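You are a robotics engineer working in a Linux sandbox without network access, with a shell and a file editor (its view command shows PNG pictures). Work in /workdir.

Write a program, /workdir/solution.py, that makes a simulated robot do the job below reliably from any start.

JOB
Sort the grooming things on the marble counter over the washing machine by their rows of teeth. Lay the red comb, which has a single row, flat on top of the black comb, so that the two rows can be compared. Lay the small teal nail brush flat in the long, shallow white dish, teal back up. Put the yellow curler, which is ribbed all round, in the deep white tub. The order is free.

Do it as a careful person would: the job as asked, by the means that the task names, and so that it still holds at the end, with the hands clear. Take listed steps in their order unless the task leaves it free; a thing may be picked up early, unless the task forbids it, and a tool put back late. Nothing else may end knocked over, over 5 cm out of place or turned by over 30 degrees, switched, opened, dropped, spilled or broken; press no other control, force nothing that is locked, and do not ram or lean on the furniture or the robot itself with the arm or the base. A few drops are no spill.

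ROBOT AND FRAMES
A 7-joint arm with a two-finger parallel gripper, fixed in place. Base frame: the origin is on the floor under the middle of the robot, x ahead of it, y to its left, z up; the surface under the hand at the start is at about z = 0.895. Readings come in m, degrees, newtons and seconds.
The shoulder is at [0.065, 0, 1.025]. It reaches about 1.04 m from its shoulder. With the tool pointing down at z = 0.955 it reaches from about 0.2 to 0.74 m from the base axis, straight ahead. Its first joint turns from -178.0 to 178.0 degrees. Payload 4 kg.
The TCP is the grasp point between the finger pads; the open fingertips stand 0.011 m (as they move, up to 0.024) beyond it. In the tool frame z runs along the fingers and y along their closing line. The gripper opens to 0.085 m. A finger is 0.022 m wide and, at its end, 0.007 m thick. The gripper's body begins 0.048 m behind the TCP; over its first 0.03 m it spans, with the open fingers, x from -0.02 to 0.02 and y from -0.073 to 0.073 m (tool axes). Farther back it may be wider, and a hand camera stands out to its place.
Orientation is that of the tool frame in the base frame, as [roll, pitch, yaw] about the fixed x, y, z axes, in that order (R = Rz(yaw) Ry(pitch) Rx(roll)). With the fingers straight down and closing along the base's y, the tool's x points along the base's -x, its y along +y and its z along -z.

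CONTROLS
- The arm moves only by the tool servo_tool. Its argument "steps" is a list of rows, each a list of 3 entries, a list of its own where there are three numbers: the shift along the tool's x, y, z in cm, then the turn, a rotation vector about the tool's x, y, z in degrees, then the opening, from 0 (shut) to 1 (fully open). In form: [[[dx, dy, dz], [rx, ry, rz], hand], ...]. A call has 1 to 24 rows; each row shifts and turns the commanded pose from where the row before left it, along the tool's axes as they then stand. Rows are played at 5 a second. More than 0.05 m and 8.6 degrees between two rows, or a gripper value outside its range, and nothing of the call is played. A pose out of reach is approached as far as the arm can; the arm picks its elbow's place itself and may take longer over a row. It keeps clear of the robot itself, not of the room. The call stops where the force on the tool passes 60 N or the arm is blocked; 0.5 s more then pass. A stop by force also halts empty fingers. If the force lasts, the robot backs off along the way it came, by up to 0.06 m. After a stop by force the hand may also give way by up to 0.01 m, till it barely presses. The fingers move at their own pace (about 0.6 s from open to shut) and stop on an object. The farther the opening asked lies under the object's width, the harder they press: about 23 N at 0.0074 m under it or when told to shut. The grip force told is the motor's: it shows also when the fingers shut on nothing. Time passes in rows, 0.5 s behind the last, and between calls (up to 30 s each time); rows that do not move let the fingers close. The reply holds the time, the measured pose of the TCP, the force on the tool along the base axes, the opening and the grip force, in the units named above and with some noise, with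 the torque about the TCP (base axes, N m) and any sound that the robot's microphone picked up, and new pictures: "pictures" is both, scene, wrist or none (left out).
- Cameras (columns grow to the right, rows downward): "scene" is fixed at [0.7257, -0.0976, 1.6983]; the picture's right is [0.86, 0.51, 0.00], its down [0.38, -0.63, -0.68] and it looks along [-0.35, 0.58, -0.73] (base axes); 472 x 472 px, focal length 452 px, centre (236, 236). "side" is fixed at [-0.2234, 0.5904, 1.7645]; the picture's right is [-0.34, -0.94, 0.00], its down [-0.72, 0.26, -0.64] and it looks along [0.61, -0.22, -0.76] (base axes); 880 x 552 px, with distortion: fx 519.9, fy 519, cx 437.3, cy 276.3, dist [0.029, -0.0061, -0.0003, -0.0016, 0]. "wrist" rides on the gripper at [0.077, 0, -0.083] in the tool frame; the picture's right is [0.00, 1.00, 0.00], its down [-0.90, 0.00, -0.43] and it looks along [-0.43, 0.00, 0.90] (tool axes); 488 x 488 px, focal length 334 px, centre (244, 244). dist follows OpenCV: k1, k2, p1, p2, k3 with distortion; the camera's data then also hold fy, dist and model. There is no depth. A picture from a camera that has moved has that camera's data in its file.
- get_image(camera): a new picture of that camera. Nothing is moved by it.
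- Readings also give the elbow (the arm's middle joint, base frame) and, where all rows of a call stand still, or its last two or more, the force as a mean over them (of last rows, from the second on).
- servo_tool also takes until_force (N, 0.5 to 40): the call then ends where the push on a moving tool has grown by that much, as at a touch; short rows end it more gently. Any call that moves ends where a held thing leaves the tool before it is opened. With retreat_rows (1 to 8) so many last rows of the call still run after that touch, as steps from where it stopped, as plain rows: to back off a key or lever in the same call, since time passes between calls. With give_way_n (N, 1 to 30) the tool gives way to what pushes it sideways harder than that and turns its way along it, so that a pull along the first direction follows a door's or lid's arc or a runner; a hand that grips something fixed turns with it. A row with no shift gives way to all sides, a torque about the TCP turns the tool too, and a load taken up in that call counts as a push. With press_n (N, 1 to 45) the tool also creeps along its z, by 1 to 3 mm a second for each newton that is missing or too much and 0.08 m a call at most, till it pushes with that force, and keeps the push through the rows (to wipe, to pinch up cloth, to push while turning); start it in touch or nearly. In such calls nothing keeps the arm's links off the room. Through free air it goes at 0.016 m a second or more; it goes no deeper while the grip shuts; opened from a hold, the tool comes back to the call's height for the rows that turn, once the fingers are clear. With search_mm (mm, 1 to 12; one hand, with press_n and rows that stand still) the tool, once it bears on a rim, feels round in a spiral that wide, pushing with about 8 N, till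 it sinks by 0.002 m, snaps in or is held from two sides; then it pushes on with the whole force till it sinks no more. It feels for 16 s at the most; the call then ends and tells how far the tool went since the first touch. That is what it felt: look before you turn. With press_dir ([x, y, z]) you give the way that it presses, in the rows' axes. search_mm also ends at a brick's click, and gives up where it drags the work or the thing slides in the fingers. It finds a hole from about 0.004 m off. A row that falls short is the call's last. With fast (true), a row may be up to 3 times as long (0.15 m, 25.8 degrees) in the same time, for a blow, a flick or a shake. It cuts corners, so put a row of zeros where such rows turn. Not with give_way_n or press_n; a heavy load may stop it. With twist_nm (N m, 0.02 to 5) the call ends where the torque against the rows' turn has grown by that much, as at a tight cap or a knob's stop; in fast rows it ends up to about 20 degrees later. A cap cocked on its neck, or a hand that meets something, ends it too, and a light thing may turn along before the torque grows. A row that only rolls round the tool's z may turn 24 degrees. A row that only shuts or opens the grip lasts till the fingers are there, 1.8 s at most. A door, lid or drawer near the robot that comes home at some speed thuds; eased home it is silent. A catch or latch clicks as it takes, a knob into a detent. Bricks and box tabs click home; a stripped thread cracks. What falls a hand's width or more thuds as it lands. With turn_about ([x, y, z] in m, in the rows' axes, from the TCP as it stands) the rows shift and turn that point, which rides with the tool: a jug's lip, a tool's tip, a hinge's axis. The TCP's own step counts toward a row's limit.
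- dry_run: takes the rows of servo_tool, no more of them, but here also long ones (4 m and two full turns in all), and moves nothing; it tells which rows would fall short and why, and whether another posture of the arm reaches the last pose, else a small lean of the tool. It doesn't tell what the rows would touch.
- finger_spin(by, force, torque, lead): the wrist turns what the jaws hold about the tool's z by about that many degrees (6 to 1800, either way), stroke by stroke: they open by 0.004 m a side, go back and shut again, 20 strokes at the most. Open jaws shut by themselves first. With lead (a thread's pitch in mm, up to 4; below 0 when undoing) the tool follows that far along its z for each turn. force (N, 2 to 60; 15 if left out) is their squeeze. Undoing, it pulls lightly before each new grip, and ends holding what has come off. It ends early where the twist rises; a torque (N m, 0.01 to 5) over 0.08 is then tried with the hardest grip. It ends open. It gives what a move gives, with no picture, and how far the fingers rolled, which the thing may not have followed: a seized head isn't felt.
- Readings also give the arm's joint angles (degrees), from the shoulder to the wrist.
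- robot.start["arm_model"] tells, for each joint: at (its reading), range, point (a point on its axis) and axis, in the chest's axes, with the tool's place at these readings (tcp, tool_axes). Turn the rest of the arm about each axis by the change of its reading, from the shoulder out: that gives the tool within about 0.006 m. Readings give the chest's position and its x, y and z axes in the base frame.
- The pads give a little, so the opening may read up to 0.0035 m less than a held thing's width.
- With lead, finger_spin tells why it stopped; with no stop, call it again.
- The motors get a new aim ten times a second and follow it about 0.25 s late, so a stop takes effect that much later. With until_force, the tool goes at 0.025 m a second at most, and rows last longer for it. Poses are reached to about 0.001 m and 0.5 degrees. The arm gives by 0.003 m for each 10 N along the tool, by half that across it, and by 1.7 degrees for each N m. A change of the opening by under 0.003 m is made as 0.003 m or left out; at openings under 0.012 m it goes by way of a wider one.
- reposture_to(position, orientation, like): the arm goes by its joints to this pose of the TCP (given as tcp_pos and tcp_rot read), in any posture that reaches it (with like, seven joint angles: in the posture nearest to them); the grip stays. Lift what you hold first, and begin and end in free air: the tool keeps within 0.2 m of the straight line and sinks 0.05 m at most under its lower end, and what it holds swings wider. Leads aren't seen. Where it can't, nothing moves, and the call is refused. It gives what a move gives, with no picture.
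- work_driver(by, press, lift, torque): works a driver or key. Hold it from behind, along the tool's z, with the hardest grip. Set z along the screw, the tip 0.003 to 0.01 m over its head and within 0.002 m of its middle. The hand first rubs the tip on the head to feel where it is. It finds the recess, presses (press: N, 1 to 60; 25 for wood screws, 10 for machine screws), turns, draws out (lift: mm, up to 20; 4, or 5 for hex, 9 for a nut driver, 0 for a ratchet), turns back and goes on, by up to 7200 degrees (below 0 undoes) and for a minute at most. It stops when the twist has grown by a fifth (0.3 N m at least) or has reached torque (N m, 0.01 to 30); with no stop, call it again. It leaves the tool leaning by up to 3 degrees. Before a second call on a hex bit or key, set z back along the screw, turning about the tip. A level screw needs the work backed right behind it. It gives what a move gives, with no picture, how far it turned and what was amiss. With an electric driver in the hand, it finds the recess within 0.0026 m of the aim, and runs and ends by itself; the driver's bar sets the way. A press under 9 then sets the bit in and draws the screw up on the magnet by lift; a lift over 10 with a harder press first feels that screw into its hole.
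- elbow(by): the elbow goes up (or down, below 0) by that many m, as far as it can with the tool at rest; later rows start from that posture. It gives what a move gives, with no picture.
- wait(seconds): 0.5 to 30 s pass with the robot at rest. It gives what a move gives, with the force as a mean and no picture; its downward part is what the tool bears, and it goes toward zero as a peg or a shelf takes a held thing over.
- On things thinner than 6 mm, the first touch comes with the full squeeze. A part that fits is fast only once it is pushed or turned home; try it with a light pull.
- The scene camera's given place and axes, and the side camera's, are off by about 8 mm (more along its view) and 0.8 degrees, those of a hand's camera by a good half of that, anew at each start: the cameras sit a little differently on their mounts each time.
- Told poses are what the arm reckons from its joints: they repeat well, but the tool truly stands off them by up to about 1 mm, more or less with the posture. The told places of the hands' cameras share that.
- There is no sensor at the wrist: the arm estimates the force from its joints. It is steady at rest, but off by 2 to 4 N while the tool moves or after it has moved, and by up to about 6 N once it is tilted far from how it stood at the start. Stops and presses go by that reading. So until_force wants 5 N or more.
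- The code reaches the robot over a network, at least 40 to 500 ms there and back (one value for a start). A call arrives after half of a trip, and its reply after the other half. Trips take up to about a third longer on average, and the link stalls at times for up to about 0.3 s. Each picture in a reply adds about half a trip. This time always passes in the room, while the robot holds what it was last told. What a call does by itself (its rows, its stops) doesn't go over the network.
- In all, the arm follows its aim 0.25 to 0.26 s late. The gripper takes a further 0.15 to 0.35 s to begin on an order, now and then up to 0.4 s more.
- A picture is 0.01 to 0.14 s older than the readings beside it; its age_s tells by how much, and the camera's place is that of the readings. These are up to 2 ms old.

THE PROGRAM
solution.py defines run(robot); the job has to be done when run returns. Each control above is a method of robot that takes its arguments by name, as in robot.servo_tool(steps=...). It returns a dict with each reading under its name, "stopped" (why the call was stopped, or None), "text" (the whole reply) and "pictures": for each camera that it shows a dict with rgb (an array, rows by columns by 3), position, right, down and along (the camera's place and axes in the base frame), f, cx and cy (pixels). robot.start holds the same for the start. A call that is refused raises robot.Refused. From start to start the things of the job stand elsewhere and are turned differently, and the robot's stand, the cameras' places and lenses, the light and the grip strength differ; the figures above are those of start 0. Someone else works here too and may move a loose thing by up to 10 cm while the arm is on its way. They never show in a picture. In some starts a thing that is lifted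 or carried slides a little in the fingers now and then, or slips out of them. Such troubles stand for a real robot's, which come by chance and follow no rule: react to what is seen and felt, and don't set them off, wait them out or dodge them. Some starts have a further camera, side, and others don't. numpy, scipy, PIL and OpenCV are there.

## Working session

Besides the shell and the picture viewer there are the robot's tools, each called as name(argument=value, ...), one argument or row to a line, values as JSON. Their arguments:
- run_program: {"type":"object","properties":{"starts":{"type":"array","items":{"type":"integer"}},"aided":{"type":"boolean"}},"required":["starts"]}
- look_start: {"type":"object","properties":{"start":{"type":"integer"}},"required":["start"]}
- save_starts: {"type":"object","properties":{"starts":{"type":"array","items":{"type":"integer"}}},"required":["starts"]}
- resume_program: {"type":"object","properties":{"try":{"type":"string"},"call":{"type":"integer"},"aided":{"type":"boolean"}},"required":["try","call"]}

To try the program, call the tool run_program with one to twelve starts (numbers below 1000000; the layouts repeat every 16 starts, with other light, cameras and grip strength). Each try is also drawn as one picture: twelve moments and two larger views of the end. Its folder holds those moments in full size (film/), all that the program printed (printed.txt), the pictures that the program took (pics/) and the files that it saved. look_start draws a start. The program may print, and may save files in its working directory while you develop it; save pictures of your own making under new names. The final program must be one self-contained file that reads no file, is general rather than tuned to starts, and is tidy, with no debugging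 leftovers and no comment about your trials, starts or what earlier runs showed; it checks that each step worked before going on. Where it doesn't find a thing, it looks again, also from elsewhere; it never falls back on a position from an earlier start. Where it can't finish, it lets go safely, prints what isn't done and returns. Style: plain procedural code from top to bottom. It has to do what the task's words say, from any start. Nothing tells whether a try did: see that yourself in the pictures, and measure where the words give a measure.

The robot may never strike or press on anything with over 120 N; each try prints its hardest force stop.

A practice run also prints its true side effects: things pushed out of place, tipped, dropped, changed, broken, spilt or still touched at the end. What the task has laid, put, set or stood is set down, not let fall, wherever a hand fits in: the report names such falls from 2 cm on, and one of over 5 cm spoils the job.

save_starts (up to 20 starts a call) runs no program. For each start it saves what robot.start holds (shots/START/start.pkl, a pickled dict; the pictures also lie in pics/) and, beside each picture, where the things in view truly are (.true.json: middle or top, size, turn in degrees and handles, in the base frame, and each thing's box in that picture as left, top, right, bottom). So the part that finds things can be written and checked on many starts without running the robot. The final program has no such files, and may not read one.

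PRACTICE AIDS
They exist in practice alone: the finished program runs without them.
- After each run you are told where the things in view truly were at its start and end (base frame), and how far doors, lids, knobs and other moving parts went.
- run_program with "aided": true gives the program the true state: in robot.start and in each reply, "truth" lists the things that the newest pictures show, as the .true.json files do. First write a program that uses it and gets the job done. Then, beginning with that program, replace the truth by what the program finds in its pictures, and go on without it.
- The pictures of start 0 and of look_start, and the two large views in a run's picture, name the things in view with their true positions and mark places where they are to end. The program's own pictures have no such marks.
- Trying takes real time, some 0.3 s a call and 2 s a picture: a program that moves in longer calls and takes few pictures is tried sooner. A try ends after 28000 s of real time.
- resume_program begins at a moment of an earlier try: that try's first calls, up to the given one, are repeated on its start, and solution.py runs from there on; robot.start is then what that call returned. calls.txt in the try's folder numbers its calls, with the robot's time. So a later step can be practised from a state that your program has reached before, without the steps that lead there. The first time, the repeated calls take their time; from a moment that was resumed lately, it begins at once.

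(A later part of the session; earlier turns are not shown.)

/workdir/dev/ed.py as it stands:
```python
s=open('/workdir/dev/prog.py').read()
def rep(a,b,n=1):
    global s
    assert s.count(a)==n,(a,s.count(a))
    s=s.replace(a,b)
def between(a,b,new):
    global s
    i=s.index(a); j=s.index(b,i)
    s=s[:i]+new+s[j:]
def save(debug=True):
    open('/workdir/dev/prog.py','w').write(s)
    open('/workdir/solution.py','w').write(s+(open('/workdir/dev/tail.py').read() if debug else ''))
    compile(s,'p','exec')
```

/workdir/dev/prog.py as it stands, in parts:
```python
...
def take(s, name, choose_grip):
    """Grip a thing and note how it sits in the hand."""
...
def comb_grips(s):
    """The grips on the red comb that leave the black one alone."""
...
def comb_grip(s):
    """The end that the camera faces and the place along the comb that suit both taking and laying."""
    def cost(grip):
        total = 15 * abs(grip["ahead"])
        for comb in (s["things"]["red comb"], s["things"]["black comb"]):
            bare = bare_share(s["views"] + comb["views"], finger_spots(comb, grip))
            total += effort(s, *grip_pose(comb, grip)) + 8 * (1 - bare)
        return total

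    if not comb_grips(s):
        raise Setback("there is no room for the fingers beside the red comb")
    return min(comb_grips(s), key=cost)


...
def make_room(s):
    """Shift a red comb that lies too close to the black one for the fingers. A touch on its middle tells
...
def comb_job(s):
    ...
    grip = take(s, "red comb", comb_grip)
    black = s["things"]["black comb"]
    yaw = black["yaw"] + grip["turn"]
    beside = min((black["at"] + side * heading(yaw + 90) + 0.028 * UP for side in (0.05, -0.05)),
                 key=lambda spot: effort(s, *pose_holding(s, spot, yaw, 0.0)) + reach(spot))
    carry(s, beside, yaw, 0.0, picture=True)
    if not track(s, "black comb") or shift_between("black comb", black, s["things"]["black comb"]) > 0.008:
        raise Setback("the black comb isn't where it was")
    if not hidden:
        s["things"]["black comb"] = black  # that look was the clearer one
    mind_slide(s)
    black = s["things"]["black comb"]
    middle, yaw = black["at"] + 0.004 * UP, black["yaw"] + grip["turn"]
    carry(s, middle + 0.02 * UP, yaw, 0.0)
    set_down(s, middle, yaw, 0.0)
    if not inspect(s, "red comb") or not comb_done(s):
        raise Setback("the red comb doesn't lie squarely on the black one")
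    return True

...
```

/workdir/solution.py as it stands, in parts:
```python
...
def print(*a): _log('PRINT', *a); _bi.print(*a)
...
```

run_program(
  starts=[6,12],
  aided=true,
)

```text
start 6: the program ran to its end; ended at 1035 s after 503 calls; force stops 0; side effects: none; picture: runs/029_start6/film.png
truly, at the start (base frame, m): comb middle [0.342, 0.244, 0.897], turned -53.0 degrees; comb middle [0.559, 0.297, 0.897], turned -69.0 degrees; bench nail brush middle [0.182, 0.431, 0.911], turned -31.0 degrees; wax disc dish top [0.238, 0.521, 0.899], turned 151.0 degrees; hair curler middle [0.44, 0.13, 0.925], turned -103.0 degrees; white plastic tub top [0.727, 0.405, 0.899], turned -45.0 degrees; wax disc dish middle [0.238, 0.521, 0.901], turned 151.0 degrees; cotton wool ball middle [0.355, 0.459, 0.902]; washing machine half load key middle [0.139, 0.396, 0.768], slid to -0.0 (shut 0.0, open 0.004); washing machine power key middle [0.111, 0.425, 0.768], slid to -0.0 (shut 0.0, open 0.004)
truly, at the end (base frame, m): comb middle [0.559, 0.296, 0.901], turned -70.0 degrees; comb middle [0.559, 0.298, 0.897], turned -71.0 degrees; bench nail brush middle [0.239, 0.521, 0.915], turned -30.0 degrees; wax disc dish top [0.238, 0.521, 0.899], turned 151.0 degrees; hair curler middle [0.718, 0.396, 0.929], turned -37.0 degrees; white plastic tub top [0.727, 0.406, 0.899], turned -45.0 degrees; white plastic tub middle [0.727, 0.406, 0.934], turned -45.0 degrees; hair curler middle [0.756, 0.434, 0.929], turned -45.0 degrees; cotton wool ball middle [0.355, 0.459, 0.902]; manicure case middle [0.823, 0.487, 0.971], turned -45.0 degrees; right trainer middle [0.899, 0.255, 1.1], turned 134.0 degrees; washing machine programme dial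 middle [0.304, 0.225, 0.757], turned to 0.0 degrees (shut 0.0, open 270.0); wax disc dish middle [0.238, 0.521, 0.901], turned 151.0 degrees; white sock basket middle [0.959, 0.196, 0.92], turned -45.0 degrees
truly, parts that move: washing machine half load key slides from 0 (shut) to 4 (open) mm: -0 at the start, -0 to -0 on the way, -0 at the end; washing machine power key slides from 0 (shut) to 4 (open) mm: -0 at the start, -0 to -0 on the way, -0 at the end; washing machine programme dial turns from 0 (shut) to 270 (open) degrees: 0 at the start, 0 to 0 on the way, 0 at the end; right woven basket lid turns from 0 (shut) to 92 (open) degrees: -0 at the start, -0 to -0 on the way, -0 at the end; towel radiator return valve turns from 0 (shut) to 180 (open) degrees: 180 at the start, 180 to 180 on the way, 180 at the end; dotted shoe rack clear flap turns from 0 (shut) to 170 (open) degrees: -0 at the start, -0 to -0 on the way, -0 at the end; washing machine soap drawer slides from 0 (shut) to 150 (open) mm: 0 at the start, 0 to 0 on the way, 0 at the end; washing machine door turns from 0 (shut) to 125 (open) degrees: 0 at the start, 0 to 0 on the way, 0 at the end
(0.0, 0.02, 17) [red 2,20,z4,17deg black moved 0,0deg]
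    room [red 2,20,z4,17deg black moved 0,0deg] -> [red 3,-0,z4,-1deg black moved 1,0deg]
    end [red -1,-1,z4,0deg black moved 1,0deg] True
(0.01, -0.013, 9) [red 10,-15,z4,9deg black moved 0,0deg]
    room [red 10,-15,z4,9deg black moved 0,0deg] -> [red 12,-0,z4,2deg black moved 1,-1deg]
    end [red 1,1,z4,1deg black moved 0,0deg] True
(0, -0.022, 0) [red -1,-22,z3,1deg black moved 0,0deg]
    room [red -1,-22,z3,1deg black moved 0,0deg] -> [red -1,-1,z4,0deg black moved 1,0deg]
    end [red -1,0,z4,0deg black moved 0,0deg] True
(0.02, 0.027, -3) [red 17,26,z2,-2deg black moved 0,0deg]
    room [red 17,26,z2,-2deg black moved 0,0deg] -> [red 18,11,z4,0deg black moved 4,0deg]
    end [red -1,-2,z4,0deg black moved 0,0deg] True
(0, 0.036, 10) [red -1,38,z2,8deg black moved 1,0deg]
    room [red -1,38,z2,8deg black moved 0,0deg] -> [red -1,0,z4,0deg black moved 0,0deg]
    end [red -2,-0,z4,0deg black moved 0,0deg] True
(-0.02, -0.033, 0) [red -21,-34,z0,0deg black moved 0,0deg]
    room [red -21,-34,z0,0deg black moved 0,0deg] -> [red -21,-56,z0,0deg black moved 0,0deg]
    end [red 1,-0,z4,0deg black moved 0,0deg] True
(0, -0.03, -14) [red 0,-31,z3,-15deg black moved 0,0deg]
    room [red 0,-31,z3,-15deg black moved 0,0deg] -> [red 1,1,z4,-8deg black moved 0,0deg]
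    end [red 0,0,z4,0deg black moved 1,-1deg] True
(0.01, 0.018, 2) [red 9,20,z3,3deg black moved 0,0deg]
    room [red 9,20,z3,3deg black moved 0,0deg] -> [red 9,-0,z4,0deg black moved 1,0deg]
    end [red 0,0,z4,1deg black moved 0,0deg] True
(0.03, -0.026, 3) [red 30,-29,z2,-1deg black moved 0,0deg]
    room [red 30,-29,z2,-1deg black moved 0,0deg] -> [red 30,-1,z4,0deg black moved 0,0deg]
    end [red 2,-1,z4,1deg black moved 0,0deg] True

start 12: the program ran to its end; ended at 951 s after 463 calls; force stops 0; side effects: none; picture: runs/029_start12/film.png
truly, at the start (base frame, m): comb middle [0.317, 0.335, 0.897], turned -45.0 degrees; comb middle [0.422, 0.363, 0.897], turned -4.0 degrees; bench nail brush middle [0.161, 0.448, 0.911], turned 159.0 degrees; wax disc dish top [0.235, 0.556, 0.899], turned 136.0 degrees; hair curler middle [0.293, 0.266, 0.925], turned -163.0 degrees; white plastic tub top [0.725, 0.463, 0.899], turned -45.0 degrees; cotton wool ball middle [0.355, 0.459, 0.902]; wax disc dish middle [0.235, 0.556, 0.901], turned 136.0 degrees
truly, at the end (base frame, m): comb middle [0.426, 0.359, 0.901], turned -4.0 degrees; comb middle [0.425, 0.366, 0.897], turned -4.0 degrees; bench nail brush middle [0.238, 0.555, 0.915], turned -45.0 degrees; wax disc dish top [0.235, 0.556, 0.899], turned 136.0 degrees; hair curler middle [0.716, 0.452, 0.929], turned 138.0 degrees; white plastic tub top [0.725, 0.463, 0.899], turned -45.0 degrees; cotton wool ball middle [0.355, 0.459, 0.902]; wax disc dish middle [0.235, 0.556, 0.901], turned 136.0 degrees; washing machine programme dial middle [0.304, 0.225, 0.757], turned to 0.0 degrees (shut 0.0, open 270.0); white plastic tub middle [0.725, 0.463, 0.934], turned -45.0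 degrees; hair curler middle [0.753, 0.491, 0.929], turned -45.0 degrees; right woven basket middle [0.447, 0.769, 1.02], turned -45.0 degrees; light blue cleaning cloth middle [0.436, 0.745, 1.171], its own corners [[0.411, 0.754, 1.155], [0.486, 0.694, 1.157], [0.528, 0.758, 1.155], [0.349, 0.837, 1.158]], 41% lying open; right woven basket lid middle [0.445, 0.768, 1.15], turned to -0.0 degrees (shut 0.0, open 92.0); manicure case middle [0.82, 0.544, 0.971], turned -45.0 degrees
truly, parts that move: washing machine programme dial turns from 0 (shut) to 270 (open) degrees: 0 at the start, 0 to 0 on the way, 0 at the end; right woven basket lid turns from 0 (shut) to 92 (open) degrees: -0 at the start, -0 to -0 on the way, -0 at the end; towel radiator return valve turns from 0 (shut) to 180 (open) degrees: 180 at the start, 180 to 180 on the way, 180 at the end; washing machine door turns from 0 (shut) to 125 (open) degrees: 0 at the start, 0 to 0 on the way, 0 at the end
(0.0, 0.02, 17) [red -1,20,z3,17deg black moved 0,0deg]
    room [red -1,20,z3,17deg black moved 0,0deg] -> [red -2,-2,z4,7deg black moved 0,0deg]
    end [red 0,0,z4,-1deg black moved 0,0deg] True
(0.01, -0.013, 9) [red 13,-13,z4,9deg black moved 0,0deg]
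    room [red 13,-13,z4,9deg black moved 0,0deg] -> [red 14,-0,z4,1deg black moved 2,0deg]
    end [red 0,0,z4,0deg black moved 0,0deg] True
(0, -0.022, 0) [red 2,-22,z3,0deg black moved 0,0deg]
    room [red 2,-22,z3,0deg black moved 0,0deg] -> [red 2,0,z4,0deg black moved 2,0deg]
    end [red 1,0,z4,0deg black moved 0,0deg] True
(0.02, 0.027, -3) [red 23,28,z2,-2deg black moved 0,0deg]
    room [red 23,28,z2,-2deg black moved 0,0deg] -> [red 23,-0,z4,0deg black moved 1,0deg]
    end [red 0,-1,z4,0deg black moved 0,0deg] True
(0, 0.036, 10) [red 3,33,z2,7deg black moved 0,0deg]
    room [red 3,33,z2,7deg black moved 0,0deg] -> [red 3,2,z4,0deg black moved 1,0deg]
    end [red 1,0,z4,0deg black moved 1,0deg] True
(-0.02, -0.033, 0) [red -18,-34,z0,0deg black moved 0,0deg]
    room [red -18,-34,z0,0deg black moved 0,0deg] -> [red -17,-55,z0,0deg black moved 0,0deg]
    end [red 0,-1,z4,0deg black moved 0,0deg] True
(0, -0.03, -14) [red 1,-31,z3,-11deg black moved 0,0deg]
    room [red 1,-31,z3,-11deg black moved 0,0deg] -> [red 2,0,z4,-1deg black moved 1,0deg]
    end [red 1,-1,z4,0deg black moved 1,0deg] True
(0.01, 0.018, 2) [red 13,20,z3,2deg black moved 0,0deg]
    room [red 13,20,z3,2deg black moved 0,0deg] -> [red 13,1,z4,0deg black moved 1,0deg]
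    end [red 6,-1,z4,0deg black moved 1,0deg] True
(0.03, -0.026, 3) [red 35,-29,z2,3deg black moved 0,0deg]
    room [red 35,-29,z2,3deg black moved 0,0deg] -> [red 35,-12,z4,1deg black moved 7,0deg]
    end [red 1,-7,z4,0deg black moved 1,0deg] True
```

```bash
cd /workdir/dev; python - <<'E'
from ed import *
rep('''    if not comb_grips(s):
        make_room(s)
    grip = take(s, "red comb", comb_grip)
''','''    crowded = not comb_grips(s)
    if crowded:
        make_room(s)
    grip = take(s, "red comb", comb_grip)
''')
rep('''    if not hidden:
        s["things"]["black comb"] = black  # that look was the clearer one
''','''    if not hidden and not crowded:
        s["things"]["black comb"] = black  # that look was the clearer one
''')
save(debug=False)
E
cd ..; python - <<'E'
import ast,re
src=open('solution.py').read()
t=ast.parse(src)
names=[n.name for n in t.body if isinstance(n,(ast.FunctionDef,ast.ClassDef))]
for n in t.body:
    if isinstance(n,ast.Assign):
        for x in ast.walk(n.targets[0]):
            if isinstance(x,ast.Name): names.append(x.id)
    if isinstance(n,(ast.Import,ast.ImportFrom)):
        names+= [a.asname or a.name for a in n.names]
for n in names:
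    if len(re.findall(r'\b'+n+r'\b',src))<2: print('unused',n)
print(max(map(len,src.splitlines())), len(src.splitlines()))
print([l for l in src.splitlines() if 'open(' in l or 'truth' in l])
E
cmp solution.py dev/prog.py && echo same
```

```text
110 1244
[]
same
```

run_program(
  starts=[112,113,114,115,116,117,118,119],
)

```text
start 112: the program ran to its end; ended at 229 s after 92 calls; force stops 0; side effects: none; picture: runs/030_start112/film.png
truly, at the start (base frame, m): comb middle [0.35, 0.389, 0.897], turned 120.0 degrees; comb middle [0.546, 0.252, 0.897], turned 12.0 degrees; bench nail brush middle [0.239, 0.488, 0.911], turned 125.0 degrees; wax disc dish top [0.181, 0.639, 0.899], turned -45.0 degrees; hair curler middle [0.38, 0.26, 0.925], turned -91.0 degrees; cotton wool ball middle [0.39, 0.424, 0.902]; washing machine programme dial middle [0.34, 0.19, 0.757], turned to 0.0 degrees (shut 0.0, open 270.0)
truly, at the end (base frame, m): comb middle [0.548, 0.252, 0.901], turned 12.0 degrees; comb middle [0.546, 0.252, 0.897], turned 12.0 degrees; bench nail brush middle [0.201, 0.623, 0.915], turned -45.0 degrees; hair curler middle [0.68, 0.488, 0.929], turned -46.0 degrees; cotton wool ball middle [0.39, 0.424, 0.902]; washing machine programme dial middle [0.34, 0.19, 0.757], turned to 0.0 degrees (shut 0.0, open 270.0); white plastic tub middle [0.689, 0.5, 0.934], turned -45.0 degrees
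truly, parts that move: washing machine programme dial turns from 0 (shut) to 270 (open) degrees: 0 at the start, 0 to 0 on the way, 0 at the end; right woven basket lid turns from 0 (shut) to 92 (open) degrees: -0 at the start, -0 to -0 on the way, -0 at the end; towel radiator return valve turns from 0 (shut) to 180 (open) degrees: 180 at the start, 180 to 180 on the way, 180 at the end; washing machine half load key slides from 0 (shut) to 4 (open) mm: -0 at the start, -0 to -0 on the way, -0 at the end; washing machine power key slides from 0 (shut) to 4 (open) mm: -0 at the start, -0 to -0 on the way, -0 at the end; washing machine door turns from 0 (shut) to 125 (open) degrees: 0 at the start, 0 to 0 on the way, 0 at the end
All three things are in their places.

start 113: the program ran to its end; ended at 394 s after 148 calls; force stops 0; side effects: none; picture: runs/030_start113/film.png
truly, at the start (base frame, m): comb middle [0.361, 0.348, 0.897], turned -104.0 degrees; comb middle [0.533, 0.326, 0.897], turned -101.0 degrees; bench nail brush middle [0.246, 0.441, 0.911], turned 70.0 degrees; wax disc dish top [0.199, 0.621, 0.899], turned -45.0 degrees; hair curler middle [0.436, 0.265, 0.925], turned -37.0 degrees; cotton wool ball middle [0.355, 0.459, 0.902]; wax disc dish middle [0.199, 0.621, 0.901], turned -45.0 degrees; washing machine half load key middle [0.14, 0.396, 0.768], slid to -0.0 (shut 0.0, open 0.004); washing machine power key middle [0.111, 0.425, 0.768], slid to -0.0 (shut 0.0, open 0.004); washing machine soap drawer middle [0.052, 0.585, 0.777], slid to 0.0 (shut 0.0, open 0.15)
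truly, at the end (base frame, m): comb middle [0.534, 0.326, 0.901], turned -101.0 degrees; comb middle [0.533, 0.326, 0.897], turned -101.0 degrees; bench nail brush middle [0.218, 0.605, 0.915], turned -45.0 degrees; wax disc dish top [0.199, 0.621, 0.899], turned -45.0 degrees; hair curler middle [0.697, 0.469, 0.929], turned 7.0 degrees; cotton wool ball middle [0.355, 0.459, 0.902]; washing machine programme dial middle [0.304, 0.225, 0.757], turned to 0.0 degrees (shut 0.0, open 270.0); white plastic tub middle [0.707, 0.481, 0.934], turned -45.0 degrees
truly, parts that move: washing machine half load key slides from 0 (shut) to 4 (open) mm: -0 at the start, -0 to -0 on the way, -0 at the end; washing machine power key slides from 0 (shut) to 4 (open) mm: -0 at the start, -0 to -0 on the way, -0 at the end; washing machine soap drawer slides from 0 (shut) to 150 (open) mm: 0 at the start, 0 to 0 on the way, 0 at the end; washing machine programme dial turns from 0 (shut) to 270 (open) degrees: 0 at the start, 0 to 0 on the way, 0 at the end; right woven basket lid turns from 0 (shut) to 92 (open) degrees: -0 at the start, -0 to -0 on the way, -0 at the end; towel radiator return valve turns from 0 (shut) to 180 (open) degrees: 180 at the start, 180 to 180 on the way, 180 at the end; washing machine door turns from 0 (shut) to 125 (open) degrees: 0 at the start, 0 to 0 on the way, 0 at the end
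Setback: the brush slipped out of the fingers
Setback: the red comb slipped out of the fingers
All three things are in their places.

start 114: the program ran to its end; ended at 224 s after 88 calls; force stops 0; side effects: none; picture: runs/030_start114/film.png
truly, at the start (base frame, m): comb middle [0.179, 0.295, 0.897], turned 105.0 degrees; comb middle [0.424, 0.317, 0.897], turned -12.0 degrees; bench nail brush middle [0.213, 0.407, 0.911], turned -75.0 degrees; wax disc dish top [0.112, 0.566, 0.899], turned -45.0 degrees; hair curler middle [0.365, 0.233, 0.925], turned 83.0 degrees; cotton wool ball middle [0.284, 0.388, 0.902]; washing machine programme dial middle [0.234, 0.155, 0.757], turned to 0.0 degrees (shut 0.0, open 270.0)
truly, at the end (base frame, m): comb middle [0.423, 0.32, 0.901], turned -12.0 degrees; comb middle [0.424, 0.317, 0.897], turned -12.0 degrees; bench nail brush middle [0.131, 0.551, 0.915], turned -45.0 degrees; wax disc dish top [0.112, 0.566, 0.899], turned -45.0 degrees; hair curler middle [0.611, 0.415, 0.929], turned 80.0 degrees; cotton wool ball middle [0.284, 0.388, 0.902]; white plastic tub middle [0.62, 0.427, 0.934], turned -45.0 degrees; hair curler middle [0.648, 0.455, 0.929], turned -45.0 degrees; towel radiator return valve middle [0.602, 0.588, 1.3], turned to 180.0 degrees (shut 0.0, open 180.0); right trainer middle [0.828, 0.185, 1.1], turned 134.0 degrees; manicure case middle [0.715, 0.508, 0.971], turned -45.0 degrees; light blue cleaning cloth middle [0.365, 0.675, 1.171], its own corners [[0.34, 0.683, 1.155], [0.415, 0.624, 1.157], [0.457, 0.688, 1.155], [0.278, 0.767, 1.158]], 41% lying open; washing machine programme dial middle [0.234, 0.155, 0.757], turned to 0.0 degrees (shut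 0.0, open 270.0)
truly, parts that move: washing machine programme dial turns from 0 (shut) to 270 (open) degrees: 0 at the start, 0 to 0 on the way, 0 at the end; right woven basket lid turns from 0 (shut) to 92 (open) degrees: -0 at the start, -0 to -0 on the way, -0 at the end; towel radiator return valve turns from 0 (shut) to 180 (open) degrees: 180 at the start, 180 to 180 on the way, 180 at the end; towel radiator supply valve turns from 0 (shut) to 180 (open) degrees: 0 at the start, 0 to 0 on the way, 0 at the end; washing machine half load key slides from 0 (shut) to 4 (open) mm: -0 at the start, -0 to -0 on the way, -0 at the end; washing machine power key slides from 0 (shut) to 4 (open) mm: -0 at the start, -0 to -0 on the way, -0 at the end; washing machine soap drawer slides from 0 (shut) to 150 (open) mm: 0 at the start, 0 to 0 on the way, 0 at the end; washing machine door turns from 0 (shut) to 125 (open) degrees: 0 at the start, 0 to 0 on the way, 0 at the end
All three things are in their places.

start 115: the program ran to its end; ended at 246 s after 90 calls; force stops 0; side effects: none; picture: runs/030_start115/film.png
truly, at the start (base frame, m): comb middle [0.311, 0.433, 0.897], turned 58.0 degrees; comb middle [0.458, 0.382, 0.897], turned -62.0 degrees; bench nail brush middle [0.178, 0.447, 0.911], turned -81.0 degrees; wax disc dish top [0.218, 0.673, 0.899], turned -45.0 degrees; hair curler middle [0.423, 0.255, 0.925], turned -1.0 degrees; washing machine power key middle [0.147, 0.46, 0.768], slid to -0.0 (shut 0.0, open 0.004); washing machine half load key middle [0.175, 0.432, 0.768], slid to -0.0 (shut 0.0, open 0.004)
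truly, at the end (base frame, m): comb middle [0.459, 0.383, 0.901], turned -62.0 degrees; comb middle [0.458, 0.382, 0.897], turned -62.0 degrees; bench nail brush middle [0.234, 0.653, 0.915], turned 135.0 degrees; wax disc dish top [0.218, 0.673, 0.899], turned -45.0 degrees; hair curler middle [0.714, 0.52, 0.929], turned 45.0 degrees; cotton wool ball middle [0.39, 0.494, 0.902]; washing machine programme dial middle [0.34, 0.261, 0.757], turned to 0.0 degrees (shut 0.0, open 270.0)
truly, parts that move: washing machine power key slides from 0 (shut) to 4 (open) mm: -0 at the start, -0 to -0 on the way, -0 at the end; washing machine half load key slides from 0 (shut) to 4 (open) mm: -0 at the start, -0 to -0 on the way, -0 at the end; washing machine programme dial turns from 0 (shut) to 270 (open) degrees: 0 at the start, 0 to 0 on the way, 0 at the end; right woven basket lid turns from 0 (shut) to 92 (open) degrees: -0 at the start, -0 to -0 on the way, -0 at the end; towel radiator return valve turns from 0 (shut) to 180 (open) degrees: 180 at the start, 180 to 180 on the way, 180 at the end; washing machine soap drawer slides from 0 (shut) to 150 (open) mm: 0 at the start, 0 to 0 on the way, 0 at the end; washing machine door turns from 0 (shut) to 125 (open) degrees: 0 at the start, 0 to 0 on the way, 0 at the end
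All three things are in their places.

start 116: the program ran to its end; ended at 362 s after 156 calls; force stops 0; side effects: none; picture: runs/030_start116/film.png
truly, at the start (base frame, m): comb middle [0.229, 0.286, 0.897], turned 138.0 degrees; comb middle [0.482, 0.34, 0.897], turned 22.0 degrees; bench nail brush middle [0.204, 0.48, 0.911], turned -17.0 degrees; wax disc dish top [0.13, 0.619, 0.899], turned -45.0 degrees; hair curler middle [0.34, 0.265, 0.925], turned 71.0 degrees; white plastic tub top [0.638, 0.48, 0.899], turned -45.0 degrees; cotton wool ball middle [0.319, 0.424, 0.902]; wax disc dish middle [0.13, 0.619, 0.901], turned -45.0 degrees; washing machine half load key middle [0.104, 0.361, 0.768], slid to -0.0 (shut 0.0, open 0.004); washing machine power key middle [0.076, 0.389, 0.768], slid to -0.0 (shut 0.0, open 0.004)
truly, at the end (base frame, m): comb middle [0.483, 0.34, 0.901], turned 22.0 degrees; comb middle [0.482, 0.34, 0.897], turned 22.0 degrees; bench nail brush middle [0.119, 0.628, 0.915], turned 136.0 degrees; wax disc dish top [0.13, 0.619, 0.899], turned -45.0 degrees; hair curler middle [0.627, 0.468, 0.929], turned 113.0 degrees; white plastic tub top [0.638, 0.48, 0.899], turned -45.0 degrees; cotton wool ball middle [0.319, 0.424, 0.902]; white plastic tub middle [0.638, 0.48, 0.934], turned -45.0 degrees; hair curler middle [0.666, 0.508, 0.929], turned -45.0 degrees; washing machine programme dial middle [0.269, 0.19, 0.757], turned to 0.0 degrees (shut 0.0, open 270.0); light blue cleaning cloth middle [0.4, 0.71, 1.171], its own corners [[0.376, 0.718, 1.155], [0.451, 0.659, 1.157], [0.492, 0.723, 1.155], [0.313, 0.802, 1.158]], 41% lying open; towel radiator return valve middle [0.637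, 0.624, 1.3], turned to 180.0 degrees (shut 0.0, open 180.0)
truly, parts that move: washing machine half load key slides from 0 (shut) to 4 (open) mm: -0 at the start, -0 to -0 on the way, -0 at the end; washing machine power key slides from 0 (shut) to 4 (open) mm: -0 at the start, -0 to -0 on the way, -0 at the end; washing machine programme dial turns from 0 (shut) to 270 (open) degrees: 0 at the start, 0 to 0 on the way, 0 at the end; right woven basket lid turns from 0 (shut) to 92 (open) degrees: -0 at the start, -0 to -0 on the way, -0 at the end; towel radiator return valve turns from 0 (shut) to 180 (open) degrees: 180 at the start, 180 to 180 on the way, 180 at the end; washing machine soap drawer slides from 0 (shut) to 150 (open) mm: 0 at the start, 0 to 0 on the way, 0 at the end; washing machine door turns from 0 (shut) to 125 (open) degrees: 0 at the start, 0 to 0 on the way, 0 at the end
Setback: the red comb slipped out of the fingers
Setback: the red comb slipped out of the fingers
All three things are in their places.

start 117: the program ran to its end; ended at 225 s after 94 calls; force stops 0; side effects: none; picture: runs/030_start117/film.png
truly, at the start (base frame, m): comb middle [0.345, 0.194, 0.897], turned -159.0 degrees; comb middle [0.499, 0.189, 0.897], turned -110.0 degrees; bench nail brush middle [0.111, 0.432, 0.911], turned 159.0 degrees; wax disc dish top [0.227, 0.552, 0.899], turned 155.0 degrees; hair curler middle [0.291, 0.393, 0.925], turned -43.0 degrees; white plastic tub top [0.668, 0.449, 0.899], turned -45.0 degrees; wax disc dish middle [0.227, 0.552, 0.901], turned 155.0 degrees; cotton wool ball middle [0.32, 0.423, 0.902]
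truly, at the end (base frame, m): comb middle [0.499, 0.189, 0.901], turned -110.0 degrees; comb middle [0.499, 0.189, 0.897], turned -110.0 degrees; bench nail brush middle [0.218, 0.555, 0.915], turned 154.0 degrees; wax disc dish top [0.227, 0.552, 0.899], turned 155.0 degrees; hair curler middle [0.659, 0.437, 0.929], turned -58.0 degrees; white plastic tub top [0.668, 0.449, 0.899], turned -45.0 degrees; cotton wool ball middle [0.32, 0.423, 0.902]; white plastic tub middle [0.668, 0.449, 0.934], turned -45.0 degrees; hair curler middle [0.697, 0.477, 0.929], turned -45.0 degrees; washing machine programme dial middle [0.269, 0.19, 0.757], turned to 0.0 degrees (shut 0.0, open 270.0); wax disc dish middle [0.227, 0.552, 0.901], turned 155.0 degrees
truly, parts that move: washing machine programme dial turns from 0 (shut) to 270 (open) degrees: 0 at the start, 0 to 0 on the way, 0 at the end; right woven basket lid turns from 0 (shut) to 92 (open) degrees: -0 at the start, -0 to -0 on the way, -0 at the end; towel radiator return valve turns from 0 (shut) to 180 (open) degrees: 180 at the start, 180 to 180 on the way, 180 at the end; washing machine door turns from 0 (shut) to 125 (open) degrees: 0 at the start, 0 to 0 on the way, 0 at the end; dotted shoe rack clear flap turns from 0 (shut) to 170 (open) degrees: -0 at the start, -0 to -0 on the way, -0 at the end
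All three things are in their places.

start 118: the program ran to its end; ended at 225 s after 102 calls; force stops 0; side effects: none; picture: runs/030_start118/film.png
truly, at the start (base frame, m): comb middle [0.342, 0.244, 0.897], turned -53.0 degrees; comb middle [0.559, 0.297, 0.897], turned -69.0 degrees; bench nail brush middle [0.182, 0.431, 0.911], turned -31.0 degrees; wax disc dish top [0.238, 0.521, 0.899], turned 151.0 degrees; hair curler middle [0.44, 0.13, 0.925], turned -103.0 degrees; door lever middle [0.171, -0.283, 1.1], turned to -0.0 degrees (shut 0.0, open 35.0)
truly, at the end (base frame, m): comb middle [0.558, 0.297, 0.901], turned -69.0 degrees; comb middle [0.559, 0.297, 0.897], turned -69.0 degrees; bench nail brush middle [0.242, 0.524, 0.915], turned -29.0 degrees; wax disc dish top [0.238, 0.521, 0.899], turned 151.0 degrees; hair curler middle [0.718, 0.395, 0.929], turned -27.0 degrees; cotton wool ball middle [0.355, 0.459, 0.902]; white plastic tub middle [0.727, 0.405, 0.934], turned -45.0 degrees; washing machine programme dial middle [0.304, 0.225, 0.757], turned to 0.0 degrees (shut 0.0, open 270.0); wax disc dish middle [0.238, 0.521, 0.901], turned 151.0 degrees; hair curler middle [0.756, 0.434, 0.929], turned -45.0 degrees
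truly, parts that move: door lever turns from 0 (shut) to 35 (open) degrees: -0 at the start, -0 to -0 on the way, -0 at the end; washing machine programme dial turns from 0 (shut) to 270 (open) degrees: 0 at the start, 0 to 0 on the way, 0 at the end; right woven basket lid turns from 0 (shut) to 92 (open) degrees: -0 at the start, -0 to -0 on the way, -0 at the end; towel radiator return valve turns from 0 (shut) to 180 (open) degrees: 180 at the start, 180 to 180 on the way, 180 at the end; towel radiator supply valve turns from 0 (shut) to 180 (open) degrees: 0 at the start, 0 to 0 on the way, 0 at the end; dotted shoe rack clear flap turns from 0 (shut) to 170 (open) degrees: -0 at the start, -0 to -0 on the way, -0 at the end; washing machine door turns from 0 (shut) to 125 (open) degrees: 0 at the start, 0 to 0 on the way, 0 at the end
All three things are in their places.

start 119: the program ran to its end; ended at 214 s after 90 calls; force stops 0; side effects: none; picture: runs/030_start119/film.png
truly, at the start (base frame, m): comb middle [0.368, 0.36, 0.897], turned 33.0 degrees; comb middle [0.44, 0.285, 0.897], turned -143.0 degrees; bench nail brush middle [0.236, 0.397, 0.911], turned 103.0 degrees; wax disc dish top [0.27, 0.528, 0.899], turned 135.0 degrees; hair curler middle [0.52, 0.192, 0.925], turned 1.0 degrees; cotton wool ball middle [0.355, 0.459, 0.902]; wax disc dish middle [0.27, 0.528, 0.901], turned 135.0 degrees; washing machine programme dial middle [0.304, 0.225, 0.757], turned to 0.0 degrees (shut 0.0, open 270.0)
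truly, at the end (base frame, m): comb middle [0.439, 0.286, 0.901], turned -143.0 degrees; comb middle [0.44, 0.285, 0.897], turned -143.0 degrees; bench nail brush middle [0.266, 0.526, 0.915], turned 134.0 degrees; wax disc dish top [0.27, 0.528, 0.899], turned 135.0 degrees; hair curler middle [0.718, 0.451, 0.929], turned 57.0 degrees; cotton wool ball middle [0.355, 0.459, 0.902]; washing machine programme dial middle [0.304, 0.225, 0.757], turned to 0.0 degrees (shut 0.0, open 270.0); wax disc dish middle [0.27, 0.528, 0.901], turned 135.0 degrees; white plastic tub middle [0.728, 0.46, 0.934], turned -45.0 degrees
truly, parts that move: washing machine programme dial turns from 0 (shut) to 270 (open) degrees: 0 at the start, 0 to 0 on the way, 0 at the end; right woven basket lid turns from 0 (shut) to 92 (open) degrees: -0 at the start, -0 to -0 on the way, -0 at the end; towel radiator return valve turns from 0 (shut) to 180 (open) degrees: 180 at the start, 180 to 180 on the way, 180 at the end; towel radiator supply valve turns from 0 (shut) to 180 (open) degrees: 0 at the start, 0 to 0 on the way, 0 at the end; dotted shoe rack clear flap turns from 0 (shut) to 170 (open) degrees: -0 at the start, -0 to -0 on the way, -0 at the end; washing machine door turns from 0 (shut) to 125 (open) degrees: 0 at the start, 0 to 0 on the way, 0 at the end
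All three things are in their places.
```

run_program(
  starts=[120,121,122,123,124,125,126,127],
)

```text
start 120: the program ran to its end; ended at 237 s after 91 calls; force stops 0; side effects: none; picture: runs/031_start120/film.png
truly, at the start (base frame, m): comb middle [0.33, 0.335, 0.897], turned 179.0 degrees; comb middle [0.616, 0.344, 0.897], turned -19.0 degrees; bench nail brush middle [0.271, 0.496, 0.911], turned 130.0 degrees; wax disc dish top [0.243, 0.648, 0.899], turned -45.0 degrees; hair curler middle [0.452, 0.24, 0.925], turned -1.0 degrees; white plastic tub top [0.751, 0.508, 0.899], turned -45.0 degrees; cotton wool ball middle [0.39, 0.494, 0.902]; washing machine half load key middle [0.175, 0.432, 0.768], slid to -0.0 (shut 0.0, open 0.004); washing machine power key middle [0.147, 0.46, 0.768], slid to -0.0 (shut 0.0, open 0.004); wax disc dish middle [0.243, 0.648, 0.901], turned -45.0 degrees
truly, at the end (base frame, m): comb middle [0.616, 0.343, 0.901], turned -20.0 degrees; comb middle [0.616, 0.344, 0.897], turned -19.0 degrees; bench nail brush middle [0.263, 0.629, 0.915], turned -45.0 degrees; wax disc dish top [0.243, 0.648, 0.899], turned -45.0 degrees; hair curler middle [0.74, 0.495, 0.929], turned 54.0 degrees; white plastic tub top [0.751, 0.508, 0.899], turned -45.0 degrees; cotton wool ball middle [0.39, 0.494, 0.902]
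truly, parts that move: washing machine half load key slides from 0 (shut) to 4 (open) mm: -0 at the start, -0 to -0 on the way, -0 at the end; washing machine power key slides from 0 (shut) to 4 (open) mm: -0 at the start, -0 to -0 on the way, -0 at the end; washing machine programme dial turns from 0 (shut) to 270 (open) degrees: 0 at the start, 0 to 0 on the way, 0 at the end; right woven basket lid turns from 0 (shut) to 92 (open) degrees: -0 at the start, -0 to -0 on the way, -0 at the end; towel radiator return valve turns from 0 (shut) to 180 (open) degrees: 180 at the start, 180 to 180 on the way, 180 at the end
All three things are in their places.

start 121: the program ran to its end; ended at 230 s after 86 calls; force stops 0; side effects: none; picture: runs/031_start121/film.png
truly, at the start (base frame, m): comb middle [0.279, 0.389, 0.897], turned -120.0 degrees; comb middle [0.564, 0.369, 0.897], turned 115.0 degrees; bench nail brush middle [0.225, 0.552, 0.911], turned 122.0 degrees; wax disc dish top [0.32, 0.626, 0.899], turned -50.0 degrees; hair curler middle [0.477, 0.466, 0.925], turned -145.0 degrees; white plastic tub top [0.759, 0.5, 0.899], turned -45.0 degrees; cotton wool ball middle [0.39, 0.494, 0.902]; washing machine half load key middle [0.175, 0.432, 0.768], slid to -0.0 (shut 0.0, open 0.004); washing machine power key middle [0.147, 0.46, 0.768], slid to -0.0 (shut 0.0, open 0.004); wax disc dish middle [0.32, 0.626, 0.901], turned -50.0 degrees
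truly, at the end (base frame, m): comb middle [0.566, 0.368, 0.901], turned 114.0 degrees; comb middle [0.564, 0.369, 0.897], turned 115.0 degrees; bench nail brush middle [0.312, 0.631, 0.915], turned 131.0 degrees; wax disc dish top [0.32, 0.626, 0.899], turned -50.0 degrees; hair curler middle [0.748, 0.488, 0.929], turned -178.0 degrees; white plastic tub top [0.759, 0.5, 0.899], turned -45.0 degrees; cotton wool ball middle [0.39, 0.494, 0.902]; washing machine programme dial middle [0.34, 0.261, 0.757], turned to 0.0 degrees (shut 0.0, open 270.0)
truly, parts that move: washing machine half load key slides from 0 (shut) to 4 (open) mm: -0 at the start, -0 to -0 on the way, -0 at the end; washing machine power key slides from 0 (shut) to 4 (open) mm: -0 at the start, -0 to -0 on the way, -0 at the end; washing machine programme dial turns from 0 (shut) to 270 (open) degrees: 0 at the start, 0 to 0 on the way, 0 at the end; right woven basket lid turns from 0 (shut) to 92 (open) degrees: -0 at the start, -0 to -0 on the way, -0 at the end; towel radiator return valve turns from 0 (shut) to 180 (open) degrees: 180 at the start, 180 to 180 on the way, 180 at the end; washing machine door turns from 0 (shut) to 125 (open) degrees: 0 at the start, 0 to 0 on the way, 0 at the end
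All three things are in their places.

start 122: the program ran to its end; ended at 210 s after 87 calls; force stops 0; side effects: none; picture: runs/031_start122/film.png
truly, at the start (base frame, m): comb middle [0.358, 0.28, 0.897], turned 45.0 degrees; comb middle [0.497, 0.308, 0.897], turned -34.0 degrees; bench nail brush middle [0.144, 0.45, 0.911], turned 164.0 degrees; wax disc dish top [0.232, 0.542, 0.899], turned -49.0 degrees; hair curler middle [0.444, 0.243, 0.925], turned -144.0 degrees; cotton wool ball middle [0.319, 0.424, 0.902]; wax disc dish middle [0.232, 0.542, 0.901], turned -49.0 degrees
truly, at the end (base frame, m): comb middle [0.496, 0.31, 0.901], turned -34.0 degrees; comb middle [0.497, 0.308, 0.897], turned -34.0 degrees; bench nail brush middle [0.23, 0.542, 0.915], turned 131.0 degrees; wax disc dish top [0.232, 0.542, 0.899], turned -49.0 degrees; hair curler middle [0.675, 0.421, 0.929], turned -132.0 degrees; cotton wool ball middle [0.319, 0.424, 0.902]; white plastic tub middle [0.686, 0.432, 0.934], turned -45.0 degrees; hair curler middle [0.714, 0.46, 0.929], turned -45.0 degrees; wax disc dish middle [0.232, 0.542, 0.901], turned -49.0 degrees
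truly, parts that move: right woven basket lid turns from 0 (shut) to 92 (open) degrees: -0 at the start, -0 to -0 on the way, -0 at the end; towel radiator return valve turns from 0 (shut) to 180 (open) degrees: 180 at the start, 180 to 180 on the way, 180 at the end
All three things are in their places.

start 123: the program ran to its end; ended at 390 s after 162 calls; force stops 0; side effects: none; picture: runs/031_start123/film.png
truly, at the start (base frame, m): comb middle [0.371, 0.19, 0.897], turned 138.0 degrees; comb middle [0.475, 0.372, 0.897], turned -11.0 degrees; bench nail brush middle [0.206, 0.39, 0.911], turned 152.0 degrees; wax disc dish top [0.291, 0.502, 0.899], turned -133.0 degrees; hair curler middle [0.398, 0.252, 0.925], turned -34.0 degrees; white plastic tub top [0.719, 0.397, 0.899], turned -45.0 degrees; wax disc dish middle [0.291, 0.502, 0.901], turned -133.0 degrees; cotton wool ball middle [0.355, 0.459, 0.902]; washing machine half load key middle [0.14, 0.396, 0.768], slid to -0.0 (shut 0.0, open 0.004); washing machine power key middle [0.111, 0.425, 0.768], slid to -0.0 (shut 0.0, open 0.004); washing machine soap drawer middle [0.052, 0.585, 0.777], slid to 0.0 (shut 0.0, open 0.15)
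truly, at the end (base frame, m): comb middle [0.476, 0.371, 0.901], turned -10.0 degrees; comb middle [0.475, 0.372, 0.897], turned -11.0 degrees; bench nail brush middle [0.28, 0.489, 0.915], turned -133.0 degrees; wax disc dish top [0.291, 0.502, 0.899], turned -133.0 degrees; hair curler middle [0.709, 0.384, 0.929], turned -49.0 degrees; white plastic tub top [0.719, 0.397, 0.899], turned -45.0 degrees; cotton wool ball middle [0.355, 0.459, 0.902]; wax disc dish middle [0.291, 0.502, 0.901], turned -133.0 degrees; washing machine programme dial middle [0.304, 0.225, 0.757], turned to 0.0 degrees (shut 0.0, open 270.0); white plastic tub middle [0.719, 0.397, 0.934], turned -45.0 degrees; hair curler middle [0.747, 0.425, 0.929], turned -45.0 degrees
truly, parts that move: washing machine half load key slides from 0 (shut) to 4 (open) mm: -0 at the start, -0 to -0 on the way, -0 at the end; washing machine power key slides from 0 (shut) to 4 (open) mm: -0 at the start, -0 to -0 on the way, -0 at the end; washing machine soap drawer slides from 0 (shut) to 150 (open) mm: 0 at the start, 0 to 0 on the way, 0 at the end; washing machine programme dial turns from 0 (shut) to 270 (open) degrees: 0 at the start, 0 to 0 on the way, 0 at the end; right woven basket lid turns from 0 (shut) to 92 (open) degrees: -0 at the start, -0 to -0 on the way, -0 at the end; towel radiator return valve turns from 0 (shut) to 180 (open) degrees: 180 at the start, 180 to 180 on the way, 180 at the end; towel radiator supply valve turns from 0 (shut) to 180 (open) degrees: 0 at the start, 0 to 0 on the way, 0 at the end; dotted shoe rack clear flap turns from 0 (shut) to 170 (open) degrees: -0 at the start, -0 to -0 on the way, -0 at the end
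Setback: the red comb slipped out of the fingers
Setback: the red comb slipped out of the fingers
All three things are in their places.

start 124: the program ran to its end; ended at 255 s after 89 calls; force stops 0; side effects: none; picture: runs/031_start124/film.png
truly, at the start (base frame, m): comb middle [0.317, 0.335, 0.897], turned -45.0 degrees; comb middle [0.421, 0.363, 0.897], turned -4.0 degrees; bench nail brush middle [0.16, 0.448, 0.911], turned 159.0 degrees; wax disc dish top [0.235, 0.556, 0.899], turned 136.0 degrees; hair curler middle [0.293, 0.266, 0.925], turned -163.0 degrees; cotton wool ball middle [0.355, 0.459, 0.902]
truly, at the end (base frame, m): comb middle [0.421, 0.364, 0.901], turned -4.0 degrees; comb middle [0.421, 0.363, 0.897], turned -4.0 degrees; bench nail brush middle [0.234, 0.557, 0.915], turned 136.0 degrees; wax disc dish top [0.235, 0.556, 0.899], turned 136.0 degrees; hair curler middle [0.716, 0.453, 0.929], turned -106.0 degrees; cotton wool ball middle [0.355, 0.459, 0.902]; white plastic tub middle [0.725, 0.463, 0.934], turned -45.0 degrees; wax disc dish middle [0.235, 0.556, 0.901], turned 136.0 degrees
truly, parts that move: right woven basket lid turns from 0 (shut) to 92 (open) degrees: -0 at the start, -0 to -0 on the way, -0 at the end; towel radiator return valve turns from 0 (shut) to 180 (open) degrees: 180 at the start, 180 to 180 on the way, 180 at the end; washing machine door turns from 0 (shut) to 125 (open) degrees: 0 at the start, 0 to 0 on the way, 0 at the end
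All three things are in their places.

start 125: the program ran to its end; ended at 256 s after 116 calls; force stops 0; side effects: none; picture: runs/031_start125/film.png
truly, at the start (base frame, m): comb middle [0.431, 0.098, 0.897], turned -48.0 degrees; comb middle [0.537, 0.221, 0.897], turned 47.0 degrees; bench nail brush middle [0.204, 0.313, 0.911], turned 177.0 degrees; wax disc dish top [0.227, 0.53, 0.899], turned 168.0 degrees; hair curler middle [0.339, 0.285, 0.925], turned -115.0 degrees; white plastic tub top [0.666, 0.344, 0.899], turned -45.0 degrees; cotton wool ball middle [0.319, 0.424, 0.902]; wax disc dish middle [0.227, 0.53, 0.901], turned 168.0 degrees; white plastic tub middle [0.666, 0.344, 0.934], turned -45.0 degrees; light blue cleaning cloth middle [0.4, 0.71, 1.171], its own corners [[0.376, 0.718, 1.155], [0.451, 0.659, 1.157], [0.492, 0.723, 1.155], [0.313, 0.802, 1.158]], 41% lying open; hair curler middle [0.694, 0.372, 0.929], turned -45.0 degrees; washing machine programme dial middle [0.269, 0.19, 0.757], turned to 0.0 degrees (shut 0.0, open 270.0); right woven basket lid middle [0.41, 0.733, 1.15], turned to -0.0 degrees (shut 0.0, open 92.0)
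truly, at the end (base frame, m): comb middle [0.537, 0.222, 0.901], turned 47.0 degrees; comb middle [0.537, 0.221, 0.897], turned 47.0 degrees; bench nail brush middle [0.228, 0.531, 0.915], turned -12.0 degrees; wax disc dish top [0.227, 0.53, 0.899], turned 168.0 degrees; hair curler middle [0.655, 0.335, 0.929], turned -120.0 degrees; cotton wool ball middle [0.319, 0.424, 0.902]; white plastic tub middle [0.666, 0.344, 0.934], turned -45.0 degrees; hair curler middle [0.694, 0.372, 0.929], turned -45.0 degrees; manicure case middle [0.761, 0.425, 0.971], turned -45.0 degrees; washing machine programme dial middle [0.269, 0.19, 0.757], turned to 0.0 degrees (shut 0.0, open 270.0); wax disc dish middle [0.227, 0.53, 0.901], turned 168.0 degrees
truly, parts that move: washing machine programme dial turns from 0 (shut) to 270 (open) degrees: 0 at the start, 0 to 0 on the way, 0 at the end; right woven basket lid turns from 0 (shut) to 92 (open) degrees: -0 at the start, -0 to -0 on the way, -0 at the end; towel radiator return valve turns from 0 (shut) to 180 (open) degrees: 180 at the start, 180 to 180 on the way, 180 at the end; dotted shoe rack clear flap turns from 0 (shut) to 170 (open) degrees: -0 at the start, -0 to -0 on the way, -0 at the end; washing machine half load key slides from 0 (shut) to 4 (open) mm: -0 at the start, -0 to -0 on the way, -0 at the end; washing machine power key slides from 0 (shut) to 4 (open) mm: -0 at the start, -0 to -0 on the way, -0 at the end; washing machine soap drawer slides from 0 (shut) to 150 (open) mm: 0 at the start, 0 to 0 on the way, 0 at the end; washing machine door turns from 0 (shut) to 125 (open) degrees: 0 at the start, 0 to 0 on the way, 0 at the end
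All three things are in their places.

start 126: the program ran to its end; ended at 262 s after 97 calls; force stops 0; side effects: none; picture: runs/031_start126/film.png
truly, at the start (base frame, m): comb middle [0.287, 0.319, 0.897], turned -160.0 degrees; comb middle [0.558, 0.358, 0.897], turned 44.0 degrees; bench nail brush middle [0.155, 0.413, 0.911], turned -143.0 degrees; wax disc dish top [0.148, 0.673, 0.899], turned -45.0 degrees; hair curler middle [0.446, 0.362, 0.925], turned 84.0 degrees; door thumb turn middle [0.16, -0.218, 1.007], turned to -0.0 degrees (shut 0.0, open 90.0); door lever middle [0.171, -0.283, 1.1], turned to -0.0 degrees (shut 0.0, open 35.0)
truly, at the end (base frame, m): comb middle [0.556, 0.358, 0.901], turned 44.0 degrees; comb middle [0.559, 0.358, 0.897], turned 44.0 degrees; bench nail brush middle [0.164, 0.656, 0.915], turned 136.0 degrees; wax disc dish top [0.148, 0.673, 0.899], turned -45.0 degrees; hair curler middle [0.643, 0.525, 0.929], turned 110.0 degrees; cotton wool ball middle [0.355, 0.459, 0.902]; washing machine programme dial middle [0.304, 0.225, 0.757], turned to 0.0 degrees (shut 0.0, open 270.0); white plastic tub middle [0.655, 0.533, 0.934], turned -45.0 degrees
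truly, parts that move: door thumb turn turns from 0 (shut) to 90 (open) degrees: -0 at the start, -0 to -0 on the way, -0 at the end; door lever turns from 0 (shut) to 35 (open) degrees: -0 at the start, -0 to -0 on the way, -0 at the end; washing machine programme dial turns from 0 (shut) to 270 (open) degrees: 0 at the start, 0 to 0 on the way, 0 at the end; right woven basket lid turns from 0 (shut) to 92 (open) degrees: -0 at the start, -0 to -0 on the way, -0 at the end; towel radiator return valve turns from 0 (shut) to 180 (open) degrees: 180 at the start, 180 to 180 on the way, 180 at the end; washing machine door turns from 0 (shut) to 125 (open) degrees: 0 at the start, 0 to 0 on the way, 0 at the end; left woven basket lid turns from 0 (shut) to 92 (open) degrees: -0 at the start, -0 to -0 on the way, -0 at the end
All three things are in their places.

start 127: the program ran to its end; ended at 209 s after 86 calls; force stops 0; side effects: none; picture: runs/031_start127/film.png
truly, at the start (base frame, m): comb middle [0.264, 0.275, 0.897], turned -70.0 degrees; comb middle [0.53, 0.25, 0.897], turned -140.0 degrees; bench nail brush middle [0.093, 0.425, 0.911], turned -62.0 degrees; wax disc dish top [0.218, 0.512, 0.899], turned -41.0 degrees; hair curler middle [0.405, 0.238, 0.925], turned -168.0 degrees; cotton wool ball middle [0.32, 0.423, 0.902]; wax disc dish middle [0.218, 0.512, 0.901], turned -41.0 degrees
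truly, at the end (base frame, m): comb middle [0.53, 0.249, 0.901], turned -141.0 degrees; comb middle [0.53, 0.25, 0.897], turned -140.0 degrees; bench nail brush middle [0.22, 0.513, 0.915], turned -40.0 degrees; wax disc dish top [0.218, 0.512, 0.899], turned -41.0 degrees; hair curler middle [0.682, 0.36, 0.929], turned -152.0 degrees; cotton wool ball middle [0.32, 0.423, 0.902]; white plastic tub middle [0.693, 0.371, 0.934], turned -45.0 degrees; hair curler middle [0.721, 0.399, 0.929], turned -45.0 degrees; wax disc dish middle [0.218, 0.512, 0.901], turned -41.0 degrees; washing machine programme dial middle [0.269, 0.19, 0.757], turned to 0.0 degrees (shut 0.0, open 270.0)
truly, parts that move: washing machine programme dial turns from 0 (shut) to 270 (open) degrees: 0 at the start, 0 to 0 on the way, 0 at the end; right woven basket lid turns from 0 (shut) to 92 (open) degrees: -0 at the start, -0 to -0 on the way, -0 at the end; towel radiator return valve turns from 0 (shut) to 180 (open) degrees: 180 at the start, 180 to 180 on the way, 180 at the end; towel radiator supply valve turns from 0 (shut) to 180 (open) degrees: 0 at the start, 0 to 0 on the way, 0 at the end; dotted shoe rack clear flap turns from 0 (shut) to 170 (open) degrees: -0 at the start, -0 to -0 on the way, -0 at the end; washing machine half load key slides from 0 (shut) to 4 (open) mm: -0 at the start, -0 to -0 on the way, -0 at the end; washing machine door turns from 0 (shut) to 125 (open) degrees: 0 at the start, 0 to 0 on the way, 0 at the end
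All three things are in their places.
```

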